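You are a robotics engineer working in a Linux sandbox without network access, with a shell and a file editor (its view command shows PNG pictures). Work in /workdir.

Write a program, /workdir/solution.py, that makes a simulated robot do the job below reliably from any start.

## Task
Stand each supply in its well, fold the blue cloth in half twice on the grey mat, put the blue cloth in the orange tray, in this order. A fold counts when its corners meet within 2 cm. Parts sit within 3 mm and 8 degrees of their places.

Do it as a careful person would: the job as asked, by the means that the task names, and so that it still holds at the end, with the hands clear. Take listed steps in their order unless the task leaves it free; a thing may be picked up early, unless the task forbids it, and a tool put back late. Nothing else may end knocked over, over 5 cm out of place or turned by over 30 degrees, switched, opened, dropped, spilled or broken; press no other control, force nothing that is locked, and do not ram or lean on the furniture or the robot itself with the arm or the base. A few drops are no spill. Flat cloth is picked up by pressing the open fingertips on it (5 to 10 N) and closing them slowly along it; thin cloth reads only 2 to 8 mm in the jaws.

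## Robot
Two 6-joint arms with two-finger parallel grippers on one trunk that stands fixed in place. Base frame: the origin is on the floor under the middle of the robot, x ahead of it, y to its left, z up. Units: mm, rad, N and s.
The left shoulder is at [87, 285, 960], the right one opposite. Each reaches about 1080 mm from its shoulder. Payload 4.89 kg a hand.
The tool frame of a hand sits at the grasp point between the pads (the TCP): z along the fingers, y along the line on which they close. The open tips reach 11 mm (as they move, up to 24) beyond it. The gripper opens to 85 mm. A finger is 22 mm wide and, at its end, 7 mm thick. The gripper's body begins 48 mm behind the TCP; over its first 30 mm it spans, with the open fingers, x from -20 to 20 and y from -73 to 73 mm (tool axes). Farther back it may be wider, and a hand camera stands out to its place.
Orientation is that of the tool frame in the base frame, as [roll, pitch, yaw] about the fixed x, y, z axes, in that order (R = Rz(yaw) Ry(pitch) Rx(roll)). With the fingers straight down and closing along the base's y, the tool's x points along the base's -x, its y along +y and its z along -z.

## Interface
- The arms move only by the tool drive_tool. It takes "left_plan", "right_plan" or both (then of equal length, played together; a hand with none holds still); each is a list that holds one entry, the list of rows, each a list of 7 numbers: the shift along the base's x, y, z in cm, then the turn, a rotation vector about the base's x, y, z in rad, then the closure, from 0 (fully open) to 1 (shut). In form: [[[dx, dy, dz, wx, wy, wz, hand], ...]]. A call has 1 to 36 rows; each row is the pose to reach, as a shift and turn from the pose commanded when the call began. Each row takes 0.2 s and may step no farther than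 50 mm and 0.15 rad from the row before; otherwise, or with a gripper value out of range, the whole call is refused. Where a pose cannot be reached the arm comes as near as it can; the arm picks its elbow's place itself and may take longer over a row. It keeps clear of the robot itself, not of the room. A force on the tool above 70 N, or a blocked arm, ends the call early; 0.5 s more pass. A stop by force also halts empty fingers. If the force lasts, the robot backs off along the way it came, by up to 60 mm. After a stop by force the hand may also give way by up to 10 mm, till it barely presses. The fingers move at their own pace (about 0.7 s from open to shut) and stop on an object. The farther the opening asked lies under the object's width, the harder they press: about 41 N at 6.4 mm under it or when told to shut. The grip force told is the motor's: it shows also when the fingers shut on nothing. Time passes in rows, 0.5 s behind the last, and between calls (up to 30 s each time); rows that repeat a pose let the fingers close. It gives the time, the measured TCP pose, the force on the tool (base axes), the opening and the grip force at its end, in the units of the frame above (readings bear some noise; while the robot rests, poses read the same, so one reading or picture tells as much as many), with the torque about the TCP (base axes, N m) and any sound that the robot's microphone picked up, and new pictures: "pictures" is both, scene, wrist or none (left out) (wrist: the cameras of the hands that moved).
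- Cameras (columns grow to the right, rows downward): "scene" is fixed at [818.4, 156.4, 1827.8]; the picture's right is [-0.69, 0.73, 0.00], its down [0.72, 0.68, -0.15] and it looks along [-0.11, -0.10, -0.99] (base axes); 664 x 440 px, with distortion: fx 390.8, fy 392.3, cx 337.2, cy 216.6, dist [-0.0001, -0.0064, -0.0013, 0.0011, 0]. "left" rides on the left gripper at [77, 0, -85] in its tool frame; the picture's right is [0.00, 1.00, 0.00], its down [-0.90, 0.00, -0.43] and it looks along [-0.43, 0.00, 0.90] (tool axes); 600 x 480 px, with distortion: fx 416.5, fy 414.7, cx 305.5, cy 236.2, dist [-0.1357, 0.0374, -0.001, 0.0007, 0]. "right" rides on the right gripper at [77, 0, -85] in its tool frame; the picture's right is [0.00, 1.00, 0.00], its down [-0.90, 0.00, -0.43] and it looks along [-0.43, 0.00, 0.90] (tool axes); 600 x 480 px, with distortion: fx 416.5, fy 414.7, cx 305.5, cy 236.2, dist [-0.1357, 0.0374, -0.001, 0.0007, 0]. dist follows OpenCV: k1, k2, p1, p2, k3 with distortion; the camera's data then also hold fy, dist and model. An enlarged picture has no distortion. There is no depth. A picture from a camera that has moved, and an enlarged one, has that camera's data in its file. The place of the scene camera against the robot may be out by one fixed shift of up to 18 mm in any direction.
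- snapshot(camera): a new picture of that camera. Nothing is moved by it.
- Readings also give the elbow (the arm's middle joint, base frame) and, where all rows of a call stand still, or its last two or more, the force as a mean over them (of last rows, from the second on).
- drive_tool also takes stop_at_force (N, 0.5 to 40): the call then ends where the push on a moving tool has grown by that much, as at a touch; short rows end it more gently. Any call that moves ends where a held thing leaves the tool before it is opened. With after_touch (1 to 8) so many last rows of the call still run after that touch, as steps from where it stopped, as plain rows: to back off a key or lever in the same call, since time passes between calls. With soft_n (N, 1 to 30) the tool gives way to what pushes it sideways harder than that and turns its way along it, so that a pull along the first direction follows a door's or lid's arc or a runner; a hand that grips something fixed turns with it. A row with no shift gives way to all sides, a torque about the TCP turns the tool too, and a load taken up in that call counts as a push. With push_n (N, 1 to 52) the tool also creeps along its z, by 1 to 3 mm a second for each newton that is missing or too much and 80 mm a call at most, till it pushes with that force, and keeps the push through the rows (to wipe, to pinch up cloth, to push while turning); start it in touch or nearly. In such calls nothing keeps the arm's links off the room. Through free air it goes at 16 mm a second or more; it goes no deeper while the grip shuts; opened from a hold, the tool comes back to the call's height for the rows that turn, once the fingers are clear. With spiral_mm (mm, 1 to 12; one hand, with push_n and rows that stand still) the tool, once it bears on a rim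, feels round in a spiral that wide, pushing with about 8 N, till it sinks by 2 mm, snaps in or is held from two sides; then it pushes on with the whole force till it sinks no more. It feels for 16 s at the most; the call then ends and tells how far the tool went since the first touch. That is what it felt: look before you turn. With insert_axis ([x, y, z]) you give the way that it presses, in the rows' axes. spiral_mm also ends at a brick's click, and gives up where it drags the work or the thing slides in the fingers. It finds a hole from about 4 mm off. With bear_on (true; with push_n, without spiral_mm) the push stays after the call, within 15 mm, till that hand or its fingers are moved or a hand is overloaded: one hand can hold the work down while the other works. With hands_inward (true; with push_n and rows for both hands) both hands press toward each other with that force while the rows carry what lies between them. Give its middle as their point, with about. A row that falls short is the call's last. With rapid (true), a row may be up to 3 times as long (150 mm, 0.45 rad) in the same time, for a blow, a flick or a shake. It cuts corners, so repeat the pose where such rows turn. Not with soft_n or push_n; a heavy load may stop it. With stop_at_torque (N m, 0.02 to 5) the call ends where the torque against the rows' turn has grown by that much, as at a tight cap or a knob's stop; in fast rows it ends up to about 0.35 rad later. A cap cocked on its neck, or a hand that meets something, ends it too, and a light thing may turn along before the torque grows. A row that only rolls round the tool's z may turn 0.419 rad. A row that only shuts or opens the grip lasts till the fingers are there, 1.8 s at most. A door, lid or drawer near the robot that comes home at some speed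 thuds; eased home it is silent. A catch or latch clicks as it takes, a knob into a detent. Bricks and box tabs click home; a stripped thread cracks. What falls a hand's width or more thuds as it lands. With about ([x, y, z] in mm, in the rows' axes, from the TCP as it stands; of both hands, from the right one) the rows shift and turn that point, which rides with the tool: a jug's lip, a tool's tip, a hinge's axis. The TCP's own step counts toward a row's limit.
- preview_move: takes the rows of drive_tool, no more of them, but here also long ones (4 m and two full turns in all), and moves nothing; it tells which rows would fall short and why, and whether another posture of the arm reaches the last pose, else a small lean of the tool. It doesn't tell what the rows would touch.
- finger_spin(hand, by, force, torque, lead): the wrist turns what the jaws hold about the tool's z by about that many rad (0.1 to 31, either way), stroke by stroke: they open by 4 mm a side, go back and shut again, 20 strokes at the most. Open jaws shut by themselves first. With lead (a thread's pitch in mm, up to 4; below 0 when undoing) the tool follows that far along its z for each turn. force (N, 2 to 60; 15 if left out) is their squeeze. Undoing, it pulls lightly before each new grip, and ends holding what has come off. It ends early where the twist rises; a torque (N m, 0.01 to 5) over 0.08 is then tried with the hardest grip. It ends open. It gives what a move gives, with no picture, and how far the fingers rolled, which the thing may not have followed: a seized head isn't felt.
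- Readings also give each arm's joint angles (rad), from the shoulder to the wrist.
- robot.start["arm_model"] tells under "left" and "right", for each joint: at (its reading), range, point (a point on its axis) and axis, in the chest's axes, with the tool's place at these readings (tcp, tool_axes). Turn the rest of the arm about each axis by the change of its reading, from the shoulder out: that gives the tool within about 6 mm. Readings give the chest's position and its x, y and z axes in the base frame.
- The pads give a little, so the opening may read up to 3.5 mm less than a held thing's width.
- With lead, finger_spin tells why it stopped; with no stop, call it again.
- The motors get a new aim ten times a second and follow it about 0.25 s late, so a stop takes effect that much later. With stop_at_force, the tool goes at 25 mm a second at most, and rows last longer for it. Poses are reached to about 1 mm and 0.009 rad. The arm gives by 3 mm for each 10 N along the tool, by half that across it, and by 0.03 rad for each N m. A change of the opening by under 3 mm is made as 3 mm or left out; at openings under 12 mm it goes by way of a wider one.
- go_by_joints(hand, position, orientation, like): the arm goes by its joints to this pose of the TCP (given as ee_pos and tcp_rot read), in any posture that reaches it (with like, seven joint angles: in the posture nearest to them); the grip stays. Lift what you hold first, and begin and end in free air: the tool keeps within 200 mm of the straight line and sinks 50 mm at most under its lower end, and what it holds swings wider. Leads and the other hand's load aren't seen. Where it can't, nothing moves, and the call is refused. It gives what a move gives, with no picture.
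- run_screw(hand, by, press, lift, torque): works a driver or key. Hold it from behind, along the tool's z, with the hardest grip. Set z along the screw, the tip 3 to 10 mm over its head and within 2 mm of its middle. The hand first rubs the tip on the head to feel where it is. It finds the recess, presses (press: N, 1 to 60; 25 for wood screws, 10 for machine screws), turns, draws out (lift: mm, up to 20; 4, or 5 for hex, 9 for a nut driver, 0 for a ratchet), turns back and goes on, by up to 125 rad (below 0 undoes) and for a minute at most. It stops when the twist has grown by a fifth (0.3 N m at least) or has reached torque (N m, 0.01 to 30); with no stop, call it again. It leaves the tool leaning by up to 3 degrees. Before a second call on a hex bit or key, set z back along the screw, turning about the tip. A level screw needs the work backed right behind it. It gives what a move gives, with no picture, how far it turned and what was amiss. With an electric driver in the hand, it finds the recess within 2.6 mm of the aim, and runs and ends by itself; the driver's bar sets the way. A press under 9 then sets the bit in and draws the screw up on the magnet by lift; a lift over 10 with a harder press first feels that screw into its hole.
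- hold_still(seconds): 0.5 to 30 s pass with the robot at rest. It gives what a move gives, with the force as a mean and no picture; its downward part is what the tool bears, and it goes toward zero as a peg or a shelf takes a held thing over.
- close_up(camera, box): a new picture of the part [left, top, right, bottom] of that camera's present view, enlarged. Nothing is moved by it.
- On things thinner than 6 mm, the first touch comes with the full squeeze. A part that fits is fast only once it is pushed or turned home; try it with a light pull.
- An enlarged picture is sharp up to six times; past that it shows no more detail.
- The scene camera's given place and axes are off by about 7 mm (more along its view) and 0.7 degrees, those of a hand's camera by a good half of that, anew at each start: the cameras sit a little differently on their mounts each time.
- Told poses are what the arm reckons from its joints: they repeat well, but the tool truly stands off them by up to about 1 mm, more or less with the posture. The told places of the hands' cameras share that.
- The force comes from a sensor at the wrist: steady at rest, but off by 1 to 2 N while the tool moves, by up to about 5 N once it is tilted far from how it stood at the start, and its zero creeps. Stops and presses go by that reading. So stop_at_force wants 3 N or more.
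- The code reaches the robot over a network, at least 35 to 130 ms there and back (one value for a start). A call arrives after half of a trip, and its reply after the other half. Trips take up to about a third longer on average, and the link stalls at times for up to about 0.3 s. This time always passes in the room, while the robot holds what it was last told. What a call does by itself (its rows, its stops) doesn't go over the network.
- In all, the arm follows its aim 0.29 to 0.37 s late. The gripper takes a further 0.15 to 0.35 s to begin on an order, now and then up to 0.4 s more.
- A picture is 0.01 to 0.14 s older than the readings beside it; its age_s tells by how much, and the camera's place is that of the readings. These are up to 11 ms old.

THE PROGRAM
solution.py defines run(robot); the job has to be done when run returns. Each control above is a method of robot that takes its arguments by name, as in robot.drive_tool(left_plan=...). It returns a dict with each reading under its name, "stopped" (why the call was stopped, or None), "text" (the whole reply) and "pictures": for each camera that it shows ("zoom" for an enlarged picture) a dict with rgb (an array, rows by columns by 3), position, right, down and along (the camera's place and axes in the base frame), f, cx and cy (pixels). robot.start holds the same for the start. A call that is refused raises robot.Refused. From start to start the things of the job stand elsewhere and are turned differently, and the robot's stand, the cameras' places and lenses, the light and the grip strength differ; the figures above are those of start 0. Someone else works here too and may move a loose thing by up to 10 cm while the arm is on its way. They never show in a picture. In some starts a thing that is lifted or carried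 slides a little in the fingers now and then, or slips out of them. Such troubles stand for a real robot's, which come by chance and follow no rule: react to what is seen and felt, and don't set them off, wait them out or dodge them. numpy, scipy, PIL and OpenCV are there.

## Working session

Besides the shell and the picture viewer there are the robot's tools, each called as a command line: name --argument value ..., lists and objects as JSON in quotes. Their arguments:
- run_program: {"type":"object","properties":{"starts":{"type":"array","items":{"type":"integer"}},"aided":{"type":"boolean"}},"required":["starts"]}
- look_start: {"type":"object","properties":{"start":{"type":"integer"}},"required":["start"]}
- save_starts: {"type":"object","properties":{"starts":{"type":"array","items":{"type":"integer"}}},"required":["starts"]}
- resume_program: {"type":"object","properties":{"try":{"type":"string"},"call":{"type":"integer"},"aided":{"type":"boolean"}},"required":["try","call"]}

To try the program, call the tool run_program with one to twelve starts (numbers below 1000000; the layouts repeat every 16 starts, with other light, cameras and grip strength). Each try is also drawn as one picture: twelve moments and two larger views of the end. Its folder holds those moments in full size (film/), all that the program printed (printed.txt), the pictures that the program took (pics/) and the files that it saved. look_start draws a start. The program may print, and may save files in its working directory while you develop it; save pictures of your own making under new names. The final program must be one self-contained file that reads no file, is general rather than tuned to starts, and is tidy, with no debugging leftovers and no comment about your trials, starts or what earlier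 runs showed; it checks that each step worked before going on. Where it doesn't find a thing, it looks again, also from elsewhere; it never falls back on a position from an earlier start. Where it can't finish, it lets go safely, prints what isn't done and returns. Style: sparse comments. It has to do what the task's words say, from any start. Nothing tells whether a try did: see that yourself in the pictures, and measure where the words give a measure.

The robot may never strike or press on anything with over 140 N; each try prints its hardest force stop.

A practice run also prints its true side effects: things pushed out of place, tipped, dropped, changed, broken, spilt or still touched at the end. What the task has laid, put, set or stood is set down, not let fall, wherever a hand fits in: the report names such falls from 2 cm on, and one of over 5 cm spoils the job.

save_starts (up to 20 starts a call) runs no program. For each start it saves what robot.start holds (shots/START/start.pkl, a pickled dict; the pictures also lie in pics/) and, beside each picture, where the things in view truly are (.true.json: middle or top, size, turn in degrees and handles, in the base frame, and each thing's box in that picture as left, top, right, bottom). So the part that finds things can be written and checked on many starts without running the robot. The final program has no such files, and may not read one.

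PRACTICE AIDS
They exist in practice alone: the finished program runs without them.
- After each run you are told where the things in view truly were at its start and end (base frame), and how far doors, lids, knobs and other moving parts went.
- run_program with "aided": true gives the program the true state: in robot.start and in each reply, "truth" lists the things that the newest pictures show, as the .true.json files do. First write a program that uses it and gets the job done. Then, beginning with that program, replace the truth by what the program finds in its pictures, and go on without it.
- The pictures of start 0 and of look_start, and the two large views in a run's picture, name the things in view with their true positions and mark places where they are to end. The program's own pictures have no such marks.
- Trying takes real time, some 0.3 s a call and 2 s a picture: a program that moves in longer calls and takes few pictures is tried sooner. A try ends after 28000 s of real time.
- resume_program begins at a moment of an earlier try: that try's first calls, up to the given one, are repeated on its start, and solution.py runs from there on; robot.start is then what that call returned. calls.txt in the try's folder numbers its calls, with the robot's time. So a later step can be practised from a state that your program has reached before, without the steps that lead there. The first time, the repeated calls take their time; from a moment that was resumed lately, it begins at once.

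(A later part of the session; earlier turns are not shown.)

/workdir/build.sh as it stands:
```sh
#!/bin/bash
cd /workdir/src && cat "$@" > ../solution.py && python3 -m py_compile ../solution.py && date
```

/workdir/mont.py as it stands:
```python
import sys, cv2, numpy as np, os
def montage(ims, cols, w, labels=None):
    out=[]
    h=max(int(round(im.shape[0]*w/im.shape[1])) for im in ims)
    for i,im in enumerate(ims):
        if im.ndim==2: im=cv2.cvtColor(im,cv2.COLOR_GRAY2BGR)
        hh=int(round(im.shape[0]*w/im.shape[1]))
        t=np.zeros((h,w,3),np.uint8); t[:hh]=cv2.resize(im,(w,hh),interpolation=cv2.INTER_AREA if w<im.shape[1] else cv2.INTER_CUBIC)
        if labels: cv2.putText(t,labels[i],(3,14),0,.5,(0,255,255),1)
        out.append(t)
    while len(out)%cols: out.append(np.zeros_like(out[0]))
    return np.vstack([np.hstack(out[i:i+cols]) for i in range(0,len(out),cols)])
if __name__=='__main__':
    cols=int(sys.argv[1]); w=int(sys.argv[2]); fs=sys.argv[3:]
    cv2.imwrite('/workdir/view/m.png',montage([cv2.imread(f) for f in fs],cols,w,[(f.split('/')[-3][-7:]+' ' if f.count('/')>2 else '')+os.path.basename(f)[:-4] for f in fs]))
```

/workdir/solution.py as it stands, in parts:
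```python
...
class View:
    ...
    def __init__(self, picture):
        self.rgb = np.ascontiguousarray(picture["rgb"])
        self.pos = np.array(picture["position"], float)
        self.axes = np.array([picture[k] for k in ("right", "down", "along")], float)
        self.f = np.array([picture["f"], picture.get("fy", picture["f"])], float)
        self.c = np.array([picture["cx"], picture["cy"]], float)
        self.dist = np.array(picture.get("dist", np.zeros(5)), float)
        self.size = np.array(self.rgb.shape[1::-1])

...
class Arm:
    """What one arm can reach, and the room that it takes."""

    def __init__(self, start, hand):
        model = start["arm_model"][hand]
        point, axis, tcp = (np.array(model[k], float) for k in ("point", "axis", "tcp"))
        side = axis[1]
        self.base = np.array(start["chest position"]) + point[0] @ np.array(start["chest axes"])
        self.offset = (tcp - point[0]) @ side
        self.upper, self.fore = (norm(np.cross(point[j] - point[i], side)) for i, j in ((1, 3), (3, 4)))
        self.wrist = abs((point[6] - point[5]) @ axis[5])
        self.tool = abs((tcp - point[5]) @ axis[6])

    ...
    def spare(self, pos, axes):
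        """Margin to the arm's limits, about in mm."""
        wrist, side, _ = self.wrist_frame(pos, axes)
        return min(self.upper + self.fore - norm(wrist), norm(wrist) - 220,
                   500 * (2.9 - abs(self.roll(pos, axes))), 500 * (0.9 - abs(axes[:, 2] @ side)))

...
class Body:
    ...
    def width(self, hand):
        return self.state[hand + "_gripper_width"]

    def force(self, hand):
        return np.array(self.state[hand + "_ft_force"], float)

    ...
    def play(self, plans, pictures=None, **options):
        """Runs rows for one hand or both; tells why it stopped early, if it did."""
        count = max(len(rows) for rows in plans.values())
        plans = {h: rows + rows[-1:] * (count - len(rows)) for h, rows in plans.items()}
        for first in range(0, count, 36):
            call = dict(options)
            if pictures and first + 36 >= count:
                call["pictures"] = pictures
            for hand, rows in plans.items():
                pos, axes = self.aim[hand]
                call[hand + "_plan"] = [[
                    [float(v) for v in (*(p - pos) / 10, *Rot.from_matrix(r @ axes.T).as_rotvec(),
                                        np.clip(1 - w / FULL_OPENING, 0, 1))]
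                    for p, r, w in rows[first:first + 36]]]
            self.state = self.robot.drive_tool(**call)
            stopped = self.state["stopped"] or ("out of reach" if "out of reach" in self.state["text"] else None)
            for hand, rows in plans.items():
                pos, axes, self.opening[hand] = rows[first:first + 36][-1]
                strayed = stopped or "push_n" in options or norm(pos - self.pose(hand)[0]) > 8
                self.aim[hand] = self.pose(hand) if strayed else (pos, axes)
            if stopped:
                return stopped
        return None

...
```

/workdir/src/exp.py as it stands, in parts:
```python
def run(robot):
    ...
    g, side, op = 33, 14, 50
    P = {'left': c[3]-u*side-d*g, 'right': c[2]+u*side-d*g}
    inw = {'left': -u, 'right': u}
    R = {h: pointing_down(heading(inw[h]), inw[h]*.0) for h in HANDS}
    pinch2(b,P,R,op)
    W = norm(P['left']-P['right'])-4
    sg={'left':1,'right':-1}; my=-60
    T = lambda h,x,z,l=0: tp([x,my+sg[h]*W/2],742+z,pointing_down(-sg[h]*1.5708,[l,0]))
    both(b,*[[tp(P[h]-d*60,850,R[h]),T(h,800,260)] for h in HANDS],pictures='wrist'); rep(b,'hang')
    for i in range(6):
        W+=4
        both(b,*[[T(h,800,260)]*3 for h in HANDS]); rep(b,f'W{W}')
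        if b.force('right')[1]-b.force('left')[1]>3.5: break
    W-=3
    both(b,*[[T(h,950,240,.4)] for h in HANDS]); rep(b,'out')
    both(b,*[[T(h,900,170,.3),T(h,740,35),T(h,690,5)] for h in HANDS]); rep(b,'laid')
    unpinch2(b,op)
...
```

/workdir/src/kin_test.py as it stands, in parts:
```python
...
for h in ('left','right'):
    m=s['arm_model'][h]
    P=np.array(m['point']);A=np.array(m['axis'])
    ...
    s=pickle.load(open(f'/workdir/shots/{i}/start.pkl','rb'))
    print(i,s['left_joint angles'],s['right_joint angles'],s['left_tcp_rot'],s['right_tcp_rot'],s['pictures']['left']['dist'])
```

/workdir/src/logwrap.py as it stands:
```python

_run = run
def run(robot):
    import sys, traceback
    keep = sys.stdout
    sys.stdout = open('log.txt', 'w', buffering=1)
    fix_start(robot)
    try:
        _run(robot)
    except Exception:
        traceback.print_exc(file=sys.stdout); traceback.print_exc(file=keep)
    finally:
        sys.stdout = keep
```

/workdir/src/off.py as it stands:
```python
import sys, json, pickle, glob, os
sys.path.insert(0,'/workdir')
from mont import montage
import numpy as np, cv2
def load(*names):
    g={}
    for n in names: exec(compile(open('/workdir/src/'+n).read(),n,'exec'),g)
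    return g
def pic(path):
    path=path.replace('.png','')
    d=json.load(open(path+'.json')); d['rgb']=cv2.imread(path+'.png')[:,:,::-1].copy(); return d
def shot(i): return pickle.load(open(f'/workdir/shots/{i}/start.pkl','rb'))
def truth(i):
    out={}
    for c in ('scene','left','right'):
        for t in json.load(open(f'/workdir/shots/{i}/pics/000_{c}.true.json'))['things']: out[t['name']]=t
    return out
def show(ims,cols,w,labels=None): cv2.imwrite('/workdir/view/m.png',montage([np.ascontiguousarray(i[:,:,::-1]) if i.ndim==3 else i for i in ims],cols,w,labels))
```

View /workdir/view/m.png

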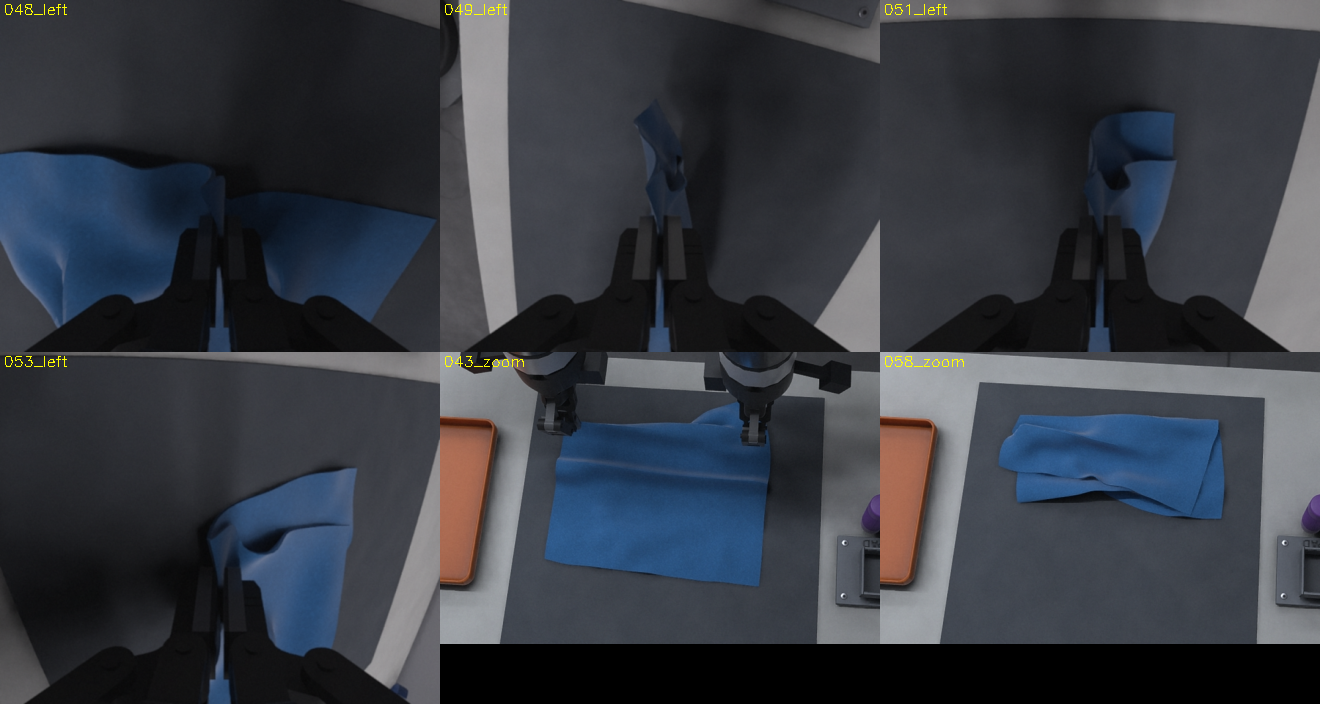

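```bash
cd /workdir
cp src/a_base.py src/old_base.py; cp src/dbg.py src/old_dbg.py
cat > src/a_base.py <<'EOF'
"""Stands the supplies in their wells, folds the cloth twice on the mat and lays it in the tray.

A pose is six numbers: the point between the shut fingertips, the yaw (the hand camera sits behind
that direction) and the lean, a level vector toward which the fingers tip.
"""
from collections import namedtuple
from itertools import combinations, permutations, product

import cv2
import numpy as np
from scipy import ndimage, optimize
from scipy.spatial.distance import cdist
from scipy.spatial.transform import Rotation as Rot

HANDS = ("left", "right")
OTHER = {"left": "right", "right": "left"}
FULL_OPENING = 85.0
TIP = 24.0
CAMERA_PLACE = np.array([77.0, 0.0, -85.0])
CAMERA_TILT = 0.445


class Failure(Exception):
    pass


# ---------------------------------------------------------------- geometry

def norm(v):
    return float(np.linalg.norm(v))


def unit(v):
    return np.asarray(v, float) / max(norm(v), 1e-9)


def heading(v):
    return float(np.arctan2(v[1], v[0]))


def along(angle):
    return np.array([np.cos(angle), np.sin(angle)])


def across(v):
    return np.array([-v[1], v[0]])


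def turned(v, angle):
    return v[0] * along(angle) + v[1] * across(along(angle))


def wrap(angle, period=2 * np.pi):
    return (angle + period / 2) % period - period / 2


def at(xy, z):
    xy = np.asarray(xy, float)
    return np.concatenate([xy[..., :2], np.broadcast_to(z, xy.shape[:-1])[..., None]], -1)


def make_pose(point, yaw, lean=(0.0, 0.0)):
    return np.array([*point, yaw, *lean], float)


def shifted(pose, shift):
    return pose + np.r_[shift, np.zeros(6 - len(shift))]


def raised(pose, height):
    return shifted(pose, [0.0, 0.0, height])


def tool_frame(pose):
    """TCP and tool axes of a pose."""
    lean = cv2.Rodrigues(np.array([pose[5], -pose[4], 0.0]))[0]
    c, s = along(pose[3])
    axes = lean @ np.array([[-c, -s, 0.0], [-s, c, 0.0], [0.0, 0.0, -1.0]])
    return pose[:3] - TIP * axes[:, 2], axes


def tip_retreat(opening):
    """How far the opened fingertips stand behind the shut ones."""
    return 57.15 - np.sqrt(57.15 ** 2 - (opening / 2 - 5.9) ** 2)


class View:
    """One picture with its camera; error is the shift and turn of the camera on its mount."""

    def __init__(self, picture, camera, error=np.zeros(6)):
        self.picture, self.camera = picture, camera
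        self.rgb = np.ascontiguousarray(picture["rgb"])
        axes = np.array([picture[k] for k in ("right", "down", "along")], float)
        self.pos = np.array(picture["position"], float) + error[:3] @ axes
        self.axes = cv2.Rodrigues(np.array(error[3:], float))[0] @ axes
        self.f = np.array([picture["f"], picture.get("fy", picture["f"])], float)
        self.c = np.array([picture["cx"], picture["cy"]], float)
        self.dist = np.array(picture.get("dist", np.zeros(5)), float)
        self.size = np.array(self.rgb.shape[1::-1])

    def project(self, points):
        q = (np.asarray(points, float) - self.pos) @ self.axes.T
        depth = np.maximum(q[..., 2], 1.0)
        x, y = q[..., 0] / depth, q[..., 1] / depth
        k1, k2, p1, p2, k3 = self.dist
        r = np.minimum(x * x + y * y, 1.5)
        gain = 1 + r * (k1 + r * (k2 + r * k3))
        u = x * gain + 2 * p1 * x * y + p2 * (r + 2 * x * x)
        v = y * gain + 2 * p2 * x * y + p1 * (r + 2 * y * y)
        return np.stack([u, v], -1) * self.f + self.c

    def rays(self, pixels):
        pixels = np.asarray(pixels, float)
        flat = ((pixels - self.c) / self.f).reshape(-1, 1, 2)
        if self.dist.any():
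            flat = cv2.undistortPoints(flat, np.eye(3), self.dist)
        rays = np.c_[flat[:, 0], np.ones(len(flat))] @ self.axes
        return rays.reshape(pixels.shape[:-1] + (3,))

    def on_level(self, pixels, z):
        rays = self.rays(pixels)
        return (self.pos + rays * ((z - self.pos[2]) / rays[..., 2:]))[..., :2]

    def shows(self, points, margin=3):
        pixels = self.project(points)
        return ((pixels >= margin) & (pixels < self.size - margin)).all(-1)

    def sample(self, points, image=None):
        """The picture at a two-dimensional array of points; zero outside it."""
        pixels = np.clip(self.project(points), -9, 9999).astype(np.float32)
        image = (self.rgb if image is None else image).astype(np.float32)
        return cv2.remap(image, pixels[..., 0], pixels[..., 1], cv2.INTER_LINEAR)


class Grid:
    """A square map of a level plane."""

    def __init__(self, centre, half, step, angle=0.0):
        self.step = step
        self.axes = np.array([along(angle), across(along(angle))])
        self.origin = np.asarray(centre, float)[:2] - half * self.axes.sum(0)
        count = int(2 * half / step) + 1
        self.points = self.place(np.stack(np.meshgrid(np.arange(count), np.arange(count)), -1))

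    def place(self, cells):
        return self.origin + np.asarray(cells, float) * self.step @ self.axes

    def cell(self, xy):
        return (np.asarray(xy, float)[..., :2] - self.origin) @ self.axes.T / self.step


# ---------------------------------------------------------------- the robot

class Arm:
    """What one arm can reach, and the room that it takes."""

    def __init__(self, start, hand):
        model = start["arm_model"][hand]
        point, axis, tcp = (np.array(model[k], float) for k in ("point", "axis", "tcp"))
        side = axis[1]
        self.base = np.array(start["chest position"]) + point[0] @ np.array(start["chest axes"])
        self.offset = (tcp - point[0]) @ side
        self.upper, self.fore = (norm(np.cross(point[j] - point[i], side)) for i, j in ((1, 3), (3, 4)))
        self.wrist = abs((point[6] - point[5]) @ axis[5])
        self.tool = abs((tcp - point[5]) @ axis[6])

    def wrist_frame(self, pos, axes):
        z = axes[:, 2]
        centre = pos - self.tool * z - self.base
        turn = heading(centre) - np.arcsin(np.clip(self.offset / norm(centre[:2]), -1, 1))
        side = np.array([-np.sin(turn), np.cos(turn), 0.0])
        ahead = unit([-z[2] * side[1], z[2] * side[0], z[0] * side[1] - z[1] * side[0]])
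        return centre - self.wrist * ahead - self.offset * side, side, ahead, turn

    def unwound(self, pose):
        """The same pose with its yaw inside the last joint's range."""
        turn = self.wrist_frame(*tool_frame(pose))[3]
        return make_pose(pose[:3], turn + wrap(pose[3] - turn), pose[4:])

    def spare(self, pose):
        """Margin to the arm's limits, about in mm."""
        pos, axes = tool_frame(pose)
        wrist, side, ahead, turn = self.wrist_frame(pos, axes)
        roll = np.arctan2(-axes[:, 1] @ ahead, -axes[:, 0] @ ahead)
        roll = pose[3] - turn + wrap(roll - pose[3] + turn)
        return min(self.upper + self.fore - norm(wrist), norm(wrist) - 200,
                   200 * (2.95 - abs(roll)), 500 * (0.92 - abs(axes[:, 2] @ side)))

    def balls(self, pose):
        """Rows of centre and radius; the last nine are the fingers."""
        pos, axes = tool_frame(pose)
        wrist, side, ahead, _ = self.wrist_frame(pos, axes)
        far = min(norm(wrist), self.upper + self.fore - 1)
        out = (self.upper ** 2 - self.fore ** 2 + far ** 2) / (2 * far)
        w = unit(wrist)
        over = np.array([-w[2] * side[1], w[2] * side[0], w[0] * side[1] - w[1] * side[0]])
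        elbow = w * out + over * np.sqrt(max(self.upper ** 2 - out ** 2, 0))
        inward = self.offset * side
        arm = np.array([(inward, elbow + inward), (elbow - 0.3 * inward, elbow + 1.1 * inward), (elbow, wrist),
                        (wrist - 0.15 * inward, wrist + inward),
                        (wrist + inward - 20 * ahead, wrist + inward + self.wrist * ahead)]) + self.base
        hand = np.array([((0, 0, -self.tool - 20), (0, 0, -85)), ((-45, 0, -130), (85, 0, -100)),
                         ((0, -45, -65), (0, 45, -65)), ((0, 0, -50), (0, 0, 5))]) @ axes.T + pos
        ends = np.vstack([arm, hand])
        part = np.linspace(0, 1, 9)[:, None]
        centres = ends[:, :1] * (1 - part) + ends[:, 1:] * part
        return np.c_[centres.reshape(-1, 3), np.repeat([62, 64, 46, 48, 48, 48, 30, 26, 20], 9)]


def gap(one, other):
    return float((cdist(one[:, :3], other[:, :3]) - one[:, 3:] - other[:, 3]).min())


class Body:
    """Motion in absolute poses, readings and pictures."""

    def __init__(self, robot):
        self.robot = robot
        self.state = robot.start
        self.arm = {h: Arm(robot.start, h) for h in HANDS}
        self.aim = {h: self.pose(h) for h in HANDS}
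        self.opening = {h: min(self.width(h), FULL_OPENING) for h in HANDS}
        self.error = {camera: np.zeros(6) for camera in HANDS + ("scene",)}

    def pose(self, hand):
        axes = Rot.from_euler("xyz", self.state[hand + "_tcp_rot"]).as_matrix()
        z = axes[:, 2]
        lean = unit(z[:2]) * np.arctan2(norm(z[:2]), -z[2])
        yaw = heading(Rot.from_rotvec([-lean[1], lean[0], 0.0]).apply(-axes[:, 0]))
        return self.arm[hand].unwound(make_pose(np.array(self.state[hand + "_ee_pos"]) + TIP * z, yaw, lean))

    def width(self, hand):
        return self.state[hand + "_gripper_width"]

    def force(self, hand):
        return np.array(self.state[hand + "_ft_force"], float)

    def play(self, poses, openings, **options):
        """Runs one row for each pose and opening; tells why it stopped early, if it did."""
        count = len(next(iter(poses.values())))
        for first in range(0, count, 36):
            last = min(first + 36, count)
            call = dict(options)
            for hand in poses:
                pos, axes = tool_frame(self.aim[hand])
                rows = []
                for pose, opening in zip(poses[hand][first:last], openings[hand][first:last]):
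                    to, to_axes = tool_frame(pose)
                    row = (*(to - pos) / 10, *Rot.from_matrix(to_axes @ axes.T).as_rotvec(),
                           np.clip(1 - opening / FULL_OPENING, 0, 1))
                    rows.append([float(v) for v in row])
                call[hand + "_plan"] = [rows]
            self.state = self.robot.drive_tool(**call)
            stopped = self.state["stopped"] or ("out of reach" if "out of reach" in self.state["text"] else None)
            for hand in poses:
                self.opening[hand] = openings[hand][last - 1]
                yielded = stopped or "push_n" in options or "soft_n" in options
                self.aim[hand] = self.pose(hand) if yielded else poses[hand][last - 1]
            if stopped:
                return stopped
        return None

    def follow(self, *frames, speed=220.0, opening=None, dwell=0, **options):
        """Moves through frames, each a pose for the same one or two hands."""
        poses = {h: [self.aim[h]] for h in frames[0]}
        for frame in frames:
            steps = {h: frame[h] - poses[h][-1] for h in poses}
            seconds = max(max(norm(s[:3]) / speed, (abs(s[3]) + norm(s[4:])) / 0.68) for s in steps.values())
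            count = max(1, int(np.ceil(5 * seconds)))
            for hand, step in steps.items():
                poses[hand] += [frame[hand] - step * k / count for k in reversed(range(count))]
        poses = {h: rows[1:] + rows[-1:] * dwell for h, rows in poses.items()}
        openings = {h: [self.opening[h] if opening is None else opening] * len(poses[h]) for h in poses}
        return self.play(poses, openings, **options)

    def move(self, hand, *poses, **options):
        return self.follow(*({hand: pose} for pose in poses), **options)

    def grip(self, hands, *openings, **options):
        return self.play({h: [self.aim[h]] * len(openings) for h in hands}, {h: openings for h in hands}, **options)

    def look(self, camera):
        return View(self.robot.snapshot(camera=camera)["pictures"][camera], camera, self.error[camera])

    def enlarge(self, view, points):
        """A close-up of the part of a camera's present view that holds the points."""
        pixels = view.project(points)
        low, high = pixels.min(0), pixels.max(0)
        half = view.size * np.clip(((high - low) / view.size).max(), 1 / 6, 1) / 2
        centre = np.clip((low + high) / 2, half, view.size - half)
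        box = [int(round(v)) for v in (*(centre - half), *(centre + half))]
        picture = self.robot.close_up(camera=view.camera, box=box)["pictures"]["zoom"]
        return View(picture, view.camera, self.error[view.camera])

EOF
cat > src/b_plan.py <<'EOF'

# ---------------------------------------------------------------- planning

# Where a hand is wanted. With level, both fingertips stay equally high; lean is only a liking.
Wish = namedtuple("Wish", "point yaw level lean", defaults=(False, (0.0, 0.0)))
FREE_LEANS = [np.zeros(2)] + [r * along(a) for r in (0.14, 0.28, 0.42, 0.56, 0.7) for a in np.arange(10) * np.pi / 5]


class Planner:
    """Finds leans and ways that are in reach and keep clear of the table, the things and the other arm."""

    def __init__(self, body, table):
        self.body = body
        self.table = table
        self.things = np.zeros((0, 4))

    def clear(self, hand, pose, spare=12.0):
        """The arm's balls if it can take the pose, else None."""
        arm = self.body.arm[hand]
        if arm.spare(pose) < spare:
            return None
        balls = arm.balls(pose)
        if (balls[:-9, 2] - balls[:-9, 3]).min() < self.table + 25:
            return None
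        return None if len(self.things) and gap(balls, self.things) < 0 else balls

    def choices(self, hand, wish, before):
        if wish.level:
            leans = [s * along(wish.yaw) for s in np.arange(-7, 8) * 0.09]
        else:
            leans = [lean + wish.lean for lean in FREE_LEANS]
        found = []
        for lean in leans:
            pose = make_pose(wish.point, wish.yaw, lean)
            balls = self.clear(hand, pose)
            if balls is not None:
                cost = norm(lean - wish.lean) ** 2 * (3 if wish.level else 1)
                found.append((cost + (0 if before is None else 0.5 * norm(lean - before[4:]) ** 2), pose, balls))
        return found

    def frame(self, wishes, before=None):
        """The cheapest poses for the wishes, with their cost."""
        lists = [self.choices(h, wishes[h], before and before[h]) if h in wishes
                 else [(0.0, None, self.body.arm[h].balls(self.body.aim[h]))] for h in HANDS]
        for pair in sorted(product(*lists), key=lambda pair: pair[0][0] + pair[1][0])[:600]:
            if gap(pair[0][2], pair[1][2]) > 14:
                poses = {h: choice[1] for h, choice in zip(HANDS, pair) if h in wishes}
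                if before is None or self.passable(before, poses):
                    return pair[0][0] + pair[1][0], poses
        return np.inf, None

    def frames(self, steps, before=None, limit=np.inf):
        total, frames = 0.0, []
        for wishes in steps:
            cost, before = self.frame(wishes, before)
            total += cost
            if total >= limit:
                return np.inf, None
            frames.append(before)
        return total, frames

    def passable(self, start, end):
        start, end = {**self.body.aim, **start}, {**self.body.aim, **end}
        count = int(max(norm((end[h] - start[h]) * [1, 1, 1, 120, 250, 250]) for h in HANDS) / 35) + 2
        least = min(6.0, gap(*(self.body.arm[h].balls(start[h]) for h in HANDS)))
        for part in np.arange(1, count) / count:
            balls = [self.clear(h, start[h] + (end[h] - start[h]) * part, 4.0) for h in HANDS]
            if any(b is None for b in balls) or gap(*balls) < least:
                return False
        return True

    def travel(self, goal, opening=None):
        """Takes empty hands to the goal: straight if that is clear, else higher up or one by one."""
        start = {h: self.body.aim[h] for h in goal}
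        high = [{h: raised(f[h], max(0.0, self.table + 190 - f[h][2])) for h in goal} for f in (start, goal)]
        routes = [[goal], [high[1], goal], [high[0], goal], high + [goal]]
        routes += [[high[0], {**high[0], h: high[1][h]}, high[1], goal] for h in goal]
        drawn = {h: self.drawn_back(h) for h in goal}
        routes += [[high[0], {**high[0], h: drawn[h]}, drawn, {**drawn, k: high[1][k]}, high[1], goal]
                   for h in goal for k in goal]
        for route in routes:
            if all(self.passable(a, b) for a, b in zip([start] + route, route)):
                return not self.body.follow(*route, opening=opening, dwell=1)
        return False

    def drawn_back(self, hand):
        return make_pose(self.body.arm[hand].base + [430.0, 0.0, 80.0], 0.0)

    def camera_pose(self, hand, target, bearing, slant, distance, above=0.0, roll=0.0):
        """A pose from which the hand camera sees the target, that angle above the picture's middle."""
        sight = at(along(bearing) * np.sin(slant), -np.cos(slant))
        pose = make_pose(np.zeros(3), bearing, along(bearing) * (slant + above - CAMERA_TILT))
        axes = tool_frame(pose)[1]
        pose[:3] = target - distance * sight - axes @ CAMERA_PLACE + TIP * axes[:, 2]
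        return self.body.arm[hand].unwound(pose)

EOF
cat > src/c_room.py <<'EOF'

# ---------------------------------------------------------------- the bench

USUAL_TABLE_HEIGHT = 740.0
MAT_HALF = np.array([175.0, 180.0])
MAT_THICKNESS = 2.0


def balanced(rgb, white):
    """Shares of red, green and blue, with the given colour as neutral."""
    rgb = (np.asarray(rgb, np.float32) + 2) / (white + 2)
    return rgb / rgb.sum(-1, keepdims=True)


def blobs(mask, least=1):
    """The mask's connected parts, largest first."""
    count, labels, stats, _ = cv2.connectedComponentsWithStats(mask.astype(np.uint8))
    order = sorted(range(1, count), key=lambda i: -stats[i, cv2.CC_STAT_AREA])
    return [labels == i for i in order if stats[i, cv2.CC_STAT_AREA] >= least]


def find_mat(view, z):
    """Middle and direction of the dark square on the light table."""
    centre = view.on_level(view.c, z)
    best = (0.0, None, None)
    for angle in heading(centre) + np.radians(np.arange(-45, 45, 2.0)):
        grid = Grid(centre, 750, 5.0, angle)
        grey = np.log(view.sample(at(grid.points, z)).min(-1) + 10)
        sides = []
        for axis, sign in product((0, 1), (1, -1)):
            rise = np.roll(grey, -2 * sign, 1 - axis) - np.roll(grey, 2 * sign, 1 - axis)
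            rise = ndimage.uniform_filter1d(np.clip(rise, -0.3, 0.6), 64, axis)
            sides.append(np.roll(rise, -sign * int(MAT_HALF[axis] / grid.step), 1 - axis))
        score = cv2.blur(np.mean(sides, 0), (3, 3))
        row, column = np.unravel_index(score.argmax(), score.shape)
        if score[row, column] > best[0]:
            best = (score[row, column], grid.points[row, column], angle)
    score, middle, angle = best
    if score < 0.36:
        return None
    return middle, heading(middle) + wrap(angle - heading(middle), np.pi / 2)


def mat_edges(view, middle, angle, z, search):
    """Pixels on each side of the mat, as {side: pixels}."""
    found = {}
    out = np.arange(-search - 6, search + 6.1, 0.5)
    spots = np.linspace(-160, 160, 41)
    for side in range(4):
        normal = along(angle + side * np.pi / 2)
        foot = middle + normal * MAT_HALF[side % 2] + np.outer(spots, across(normal))
        points = at(foot[:, None] + out[:, None] * normal, z)
        rgb = sum(view.sample(points + at(across(normal) * k, 0)) for k in (-2, -1, 0, 1, 2)) / 5
        grey = ndimage.gaussian_filter1d(rgb.mean(-1), 2.5, axis=1)
        rise = np.gradient(grey, axis=1)
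        peak = 12 + rise[:, 12:-12].argmax(1)
        rows = np.arange(len(spots))
        inner, outer = rgb[rows, peak - 11], rgb[rows, peak + 11]
        ratio = outer.mean(1) / (inner.mean(1) + 1)
        good = (ratio > 1.45) & (ratio < 3.2) & (abs(balanced(inner, outer) - 1 / 3).max(1) < 0.06)
        good &= view.shows(points[rows, peak - 11]) & view.shows(points[rows, peak + 11])
        a, b, c = (rise[rows, peak + k] for k in (-1, 0, 1))
        offset = out[peak] + np.clip(0.25 * (a - c) / np.minimum(a - 2 * b + c, -1e-6), -0.5, 0.5)
        agree = np.zeros(len(spots), bool)
        for i, j in combinations(np.flatnonzero(good)[::2], 2):
            line = offset[i] + (offset[j] - offset[i]) * (spots - spots[i]) / (spots[j] - spots[i])
            near = good & (abs(offset - line) < 0.9)
            agree = near if near.sum() > agree.sum() else agree
        if agree.sum() >= 9:
            found[side] = view.project(at(foot + offset[:, None] * normal, z))[agree]
    return found


def adjust(views, mat, height_doubt):
    """Fits the mat (x, y, z, angle, half sides) and each camera's mounting error to the mat's edges."""
    cameras = sorted({view.camera for view in views})
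    doubt = [60.0, 60.0, height_doubt, 0.1, 1.0, 1.0]
    for camera in cameras:
        doubt += [14.0] * 3 + [0.012] * 3 if camera == "scene" else [3.5] * 3 + [0.006] * 3
    doubt = np.array(doubt)
    first = np.r_[mat, np.zeros(6 * len(cameras))]

    def unpack(x):
        values = first + x * doubt
        errors = dict(zip(cameras, values[6:].reshape(-1, 6)))
        return values[:6], errors, [View(v.picture, v.camera, errors[v.camera]) for v in views]

    def misses(x):
        fit, _, moved = unpack(x)
        return np.concatenate([
            (view.on_level(pixels, fit[2]) - fit[:2]) @ along(fit[3] + side * np.pi / 2) - fit[4 + side % 2]
            for view, sides in zip(moved, edges) for side, pixels in sides.items()])

    x = np.zeros(len(first))
    for search in (34, 10, 4):
        fit, _, moved = unpack(x)
        edges = [mat_edges(view, fit[:2], fit[3], fit[2], search) for view in moved]
        if not any(edges):
            raise Failure("the mat's edges are not visible")
        x = optimize.least_squares(lambda x: np.r_[misses(x) / 0.8, x], x, loss="soft_l1", f_scale=2.0).x
    return unpack(x)[:2] + (float(np.median(abs(misses(x)))),)


class Bench:
    """Where the mat and the table are, and from where they are watched."""

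    def __init__(self, body):
        self.body = body
        self.plan = Planner(body, USUAL_TABLE_HEIGHT)
        self.z = USUAL_TABLE_HEIGHT + MAT_THICKNESS
        self.scene = body.look("scene")
        found = find_mat(self.scene, self.z)
        if found is None:
            self.plan.travel({h: self.plan.drawn_back(h) for h in HANDS})
            self.scene = body.look("scene")
            found = find_mat(self.scene, self.z)
        if found is None:
            raise Failure("the mat was not found")
        self.middle, self.angle = found
        self.posts = self.lookouts()

    @property
    def table(self):
        return self.z - MAT_THICKNESS

    def square(self, centre, half, z):
        return at([centre + turned(np.multiply(s, half), self.angle) for s in product((-1, 1), repeat=2)], z)

    def shade(self, balls, points):
        """The share of the points that the balls hide from the scene camera."""
        sights = points - self.scene.pos
        sights /= np.linalg.norm(sights, axis=1, keepdims=True)
        centres = balls[:, :3] - self.scene.pos
        apart = (centres ** 2).sum(1) - (sights @ centres.T) ** 2
        return float((apart < (balls[:, 3] + 15) ** 2).any(1).mean())

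    def lookouts(self):
        """A pose for each hand that looks at the mat without hiding it."""
        area = at(Grid(self.middle, 210, 35.0, self.angle).points.reshape(-1, 2), self.z)
        lists = []
        for hand in HANDS:
            arm = self.body.arm[hand]
            straight = heading(self.middle - arm.base[:2]) + 0.3 * np.sign(arm.offset)
            found = []
            for swing, slant in product(np.arange(-5, 6) * 0.2, (0.5, 0.62, 0.75)):
                pose = self.plan.camera_pose(hand, at(self.middle, self.z), straight + swing, slant, 490, 0.1)
                balls = self.plan.clear(hand, pose, 25)
                if balls is not None:
                    found.append((30 * self.shade(balls, area) + swing ** 2 + 2 * slant, pose, balls))
            lists.append(found)
        for pair in sorted(product(*lists), key=lambda pair: pair[0][0] + pair[1][0]):
            if gap(pair[0][2], pair[1][2]) > 110:
                return {h: choice[1] for h, choice in zip(HANDS, pair)}
        raise Failure("the hands cannot look at the mat")

    def stand_back(self):
        if not self.plan.travel(self.posts, FULL_OPENING) and not self.plan.travel(self.posts, FULL_OPENING):
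            raise Failure("the arms cannot get clear")

    def calibrate(self):
        """Views the mat from several sides and corrects the cameras by it."""
        body, plan = self.body, self.plan
        self.stand_back()
        views = [body.look(h) for h in HANDS] + [body.enlarge(self.scene, self.square(self.middle, 195, self.z))]
        self.refit(views, 40.0)
        for hand in HANDS:
            for swings in ((1.9, 1.6, 1.3, 1.0, 0.7, 0.4), (-1.9, -1.6, -1.3, -1.0, -0.7, -0.4)):
                for swing, slant in product(swings, (0.35, 0.2, 0.5)):
                    target = at(self.middle - 40 * along(self.angle), self.z)
                    pose = plan.camera_pose(hand, target, self.posts[hand][3] + swing, slant, 400, 0.05)
                    balls = plan.clear(hand, pose)
                    other = body.arm[OTHER[hand]].balls(body.aim[OTHER[hand]])
                    if balls is not None and gap(balls, other) > 40 and plan.travel({hand: pose}):
                        body.grip([hand], FULL_OPENING)
                        views.append(body.look(hand))
                        break
            self.stand_back()
        self.views = views
        self.refit(views, 40.0)

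    def refit(self, views, height_doubt):
        mat, errors, miss = adjust(views, np.r_[self.middle, self.z, self.angle, MAT_HALF], height_doubt)
        note("mat", mat, miss, errors)
        if miss > 1.0:
            raise Failure("the cameras do not agree on the mat")
        self.middle, self.z, self.angle = mat[:2], mat[2], mat[3]
        self.plan.table = self.table
        self.body.error.update(errors)
        self.scene = View(self.scene.picture, "scene", errors["scene"])

EOF
cat > src/dbg.py <<'EOF'

import time, pickle, os
T0 = time.time()
np.set_printoptions(precision=3, suppress=True, linewidth=200)
def note(*a):
    print(f"[{time.time()-T0:.0f}]", *[np.round(x,2) if isinstance(x,float) else x for x in a], flush=True)
def tthing(state, name):
    for t in state.get('truth') or []:
        if t['name'] == name: return t
def tcloth(state): return tthing(state,'blue cloth')
def rep(b, tag, hands=HANDS):
    s = b.state
    t = tcloth(s)
    extra = [l for l in s['text'].split('\n') if not any(l.startswith(k) for k in ('clock','left_','right_','chest','left joints','right joints'))]
    f=lambda v,n=0: ' '.join(f'{x:.{n}f}' for x in v)
    print(f"[{time.time()-T0:.0f}|{s.get('clock')}] {tag}:", *[f"{h[0].upper()}({f(b.pose(h)[:3],1)};{f(b.pose(h)[3:],2)}) F({f(s[h+'_ft_force'],1)}) w{s[h+'_gripper_width']}" for h in hands], *[e[:28] if 'as much' in e else e[:200] for e in extra], ('|'.join(f(c) for c in t['own_corners']), t['lies_open'], t['top_z']) if t and 'own_corners' in t else t or '', flush=True)
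def fix_start(robot):
    if 'arm_model' not in robot.start:
        robot.start['arm_model'] = pickle.load(open('/workdir/shots/0/start.pkl','rb'))['arm_model']
def layout():
    return int(os.getcwd().split('start')[-1].split('_')[0]) % 16
NKEEP=[0]
def keep(tag, obj):
    NKEEP[0]+=1
    pickle.dump(obj, open(f'k{NKEEP[0]:03d}_{tag}.pkl','wb'))
def vdump(b, views): return [(v.picture, v.camera, b.error[v.camera]) for v in views]
EOF
cd src; python3 -c "
from off import *
import time
globals().update(load('a_base.py','b_plan.py','c_room.py','dbg.py'))
class R:
    def __init__(s,i): s.start=shot(i)
    def snapshot(s,camera): return s.start
for i in range(16):
    t=time.time(); b=Body(R(i)); be=Bench(b)
    area = at(Grid(be.middle, 210, 35.0, be.angle).points.reshape(-1, 2), be.z)
    mat,err,miss=adjust([b.look(c) for c in ('scene','left','right')],np.r_[be.middle,742,be.angle,MAT_HALF],40)
    print(i,truth(i).get('grey mat',{}).get('top'),be.middle.round(),round(be.angle,3),mat.round(2),round(miss,2),[be.posts[h].round(1)[:4] for h in HANDS],[round(be.shade(b.arm[h].balls(be.posts[h]),area),2) for h in HANDS],round(time.time()-t,1))
"
```

```text
0 [865.0, 0.0, 742.0] [867.  -2.] 0.013 [868.62  -0.91 736.87  -0.   175.17 180.1 ] 0.09 [array([ 662.2,   80.1, 1030.7,   -0.4]), array([ 812.2, -133.2, 1076.2,    1.2])] [0.0, 0.0] 1.4
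1 [815.0, -100.0, 742.0] [830. -90.] -0.012 [809.89 -97.04 747.9   -0.   175.2  180.16] 0.07 [array([ 778.9,   83.3, 1056.8,   -1.3]), array([ 657.2, -144.6, 1056.8,    0.3])] [0.0, 0.0] 1.2
2 [815.0, -50.0, 742.0] [805. -35.] -0.02 [815.2  -48.96 742.87  -0.   175.02 180.03] 0.06 [array([ 747.6,  137. , 1056.8,   -1.2]), array([ 600.3, -115.8, 1030.7,    0.4])] [0.0, 0.0] 1.3
3 [815.0, 50.0, 742.0] [803.  37.] -0.0 [821.48  48.56 735.83  -0.   174.79 179.81] 0.08 [array([ 635. ,  103.2, 1056.8,   -0.4]), array([ 732.8,  -86.5, 1076.2,    1.1])] [0.0, 0.0] 1.2
4 [576.0, -576.0, 742.0] [ 572. -566.] -0.765 [ 574.42 -575.85  741.53   -0.78  175.01  179.98] 0.1 [array([ 576.8, -345.9, 1030.7,   -1.6]), array([ 371.2, -656.4, 1030.7,    0.4])] [0.02, 0.0] 1.2
5 [865.0, 0.0, 742.0] [865.  -4.] -0.012 [864.58  -0.96 736.88   0.01 174.59 179.65] 0.14 [array([ 644.3,   -7.4, 1030.7,    0. ]), array([ 810.1, -135.2, 1076.2,    1.2])] [0.02, 0.0] 1.2
6 [815.0, -50.0, 742.0] [814. -47.] 0.026 [813.71 -52.89 738.54   0.   175.01 179.83] 0.11 [array([ 695. ,   90. , 1056.8,   -0.9]), array([ 710.9, -144.4, 1076.2,    0.8])] [0.0, 0.0] 1.2
7 [865.0, -100.0, 742.0] [871. -94.] -0.001 [861.86 -98.77 748.7   -0.   174.99 180.04] 0.08 [array([ 728.3,   18.1, 1056.8,   -0.7]), array([ 780.6, -203.2, 1076.2,    0.9])] [0.01, 0.0] 1.4
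8 [815.0, -150.0, 742.0] [ 814. -146.] -0.017 [ 815.04 -147.22  745.81    0.    175.12  180.  ] 0.1 [array([ 807.6,   74.7, 1030.7,   -1.5]), array([ 742.8, -268.7, 1076.2,    1. ])] [0.01, 0.0] 1.3
9 None [869. -66.] 0.012 [865.35 -51.89 741.45   0.   174.96 179.92] 0.09 [array([ 655.4,  -13.8, 1030.7,   -0.2]), array([ 782.3, -178.6, 1076.2,    0.9])] [0.01, 0.0] 1.3
10 [815.0, -100.0, 742.0] [796. -91.] -0.002 [ 809.91 -102.13  741.09    0.    175.12  180.06] 0.07 [array([ 623.9,  -36.2, 1056.8,   -0.3]), array([ 734.6, -218.7, 1076.2,    1.1])] [0.0, 0.0] 1.3
11 [815.0, -150.0, 742.0] [ 832. -154.] -0.003 [ 814.39 -152.46  740.58   -0.    175.08  179.97] 0.08 [array([ 740.3,   45.8, 1030.7,   -1.1]), array([ 668. , -230. , 1056.8,    0.4])] [0.0, 0.0] 1.1
12 [815.0, -150.0, 742.0] [ 792. -144.] -0.017 [ 813.95 -151.86  738.98   -0.    175.24  180.11] 0.09 [array([ 761.6,   -4.8, 1076.2,   -1.4]), array([ 654.7, -180.2, 1076.2,    0.3])] [0.0, 0.0] 1.2
13 [815.0, 0.0, 742.0] [828.  -9.] -0.0 [814.93  -2.83 737.25   0.   175.27 180.22] 0.08 [array([ 710.7,  177.7, 1030.7,   -1. ]), array([ 707.5, -193.1, 1030.7,    1. ])] [0.0, 0.0] 1.4
14 [815.0, 0.0, 742.0] [819.  16.] -0.016 [817.5    3.3  739.47  -0.01 174.86 180.34] 0.13 [array([ 766.2,  147.3, 1076.2,   -1.2]), array([ 598.8,   10.9, 1030.7,    0. ])] [0.0, 0.02] 1.4
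15 [815.0, 50.0, 742.0] [806.  29.] -0.01 [811.53  49.38 743.17  -0.   174.95 179.95] 0.12 [array([ 638.4,   96.9, 1056.8,   -0.4]), array([ 715. , -126.9, 1056.8,    1. ])] [0.0, 0.0] 1.4
```

```bash
cd /workdir && cat > src/exp.py <<'EOF'

def run(robot):
    b = Body(robot)
    be = Bench(b)
    be.calibrate()
    keep('calib', vdump(b, be.views))
    f = along(be.angle); l = across(f)
    keep('cloth', vdump(b, [b.enlarge(v, be.square(be.middle,165,be.z)) for v in (b.look('left'), b.look('right'))]))
    P = be.middle - f*155 - l*160
    cost, fr = be.plan.frames([{'right': Wish(at(P, be.z+z), be.angle, True)} for z in (80,14,-14)])
    be.plan.travel(fr[0], 0); b.follow(fr[1]); b.follow(fr[2], speed=12, stop_at_force=4); rep(b,'touch',['right'])
    b.grip(['right'],0,0,0,push_n=4); rep(b,'push',['right'])
    b.follow(fr[0])
    h = 'right' if layout()==4 else 'left'
    be.plan.travel({k: be.plan.drawn_back(k) for k in HANDS}, 85)
    C = be.middle + l*380 - f*70
    views=[b.enlarge(be.scene, be.square(C,[160,240],be.z+30))]
    for tgt,sl,d in ((C,.35,450),(be.middle+l*330+f*30,.3,300)):
        for s in (sl,sl+.15,sl+.3):
            pose = be.plan.camera_pose(h, at(tgt,be.z), be.angle, s, d, .12)
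            if be.plan.clear(h,pose) is not None and be.plan.travel({h:pose}):
                b.grip([h],85); views.append(b.look(h)); break
    keep('sup', vdump(b, views)); rep(b,'end')
EOF
./build.sh a_base.py b_plan.py c_room.py dbg.py exp.py logwrap.py
```

```text
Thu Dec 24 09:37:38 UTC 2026
```

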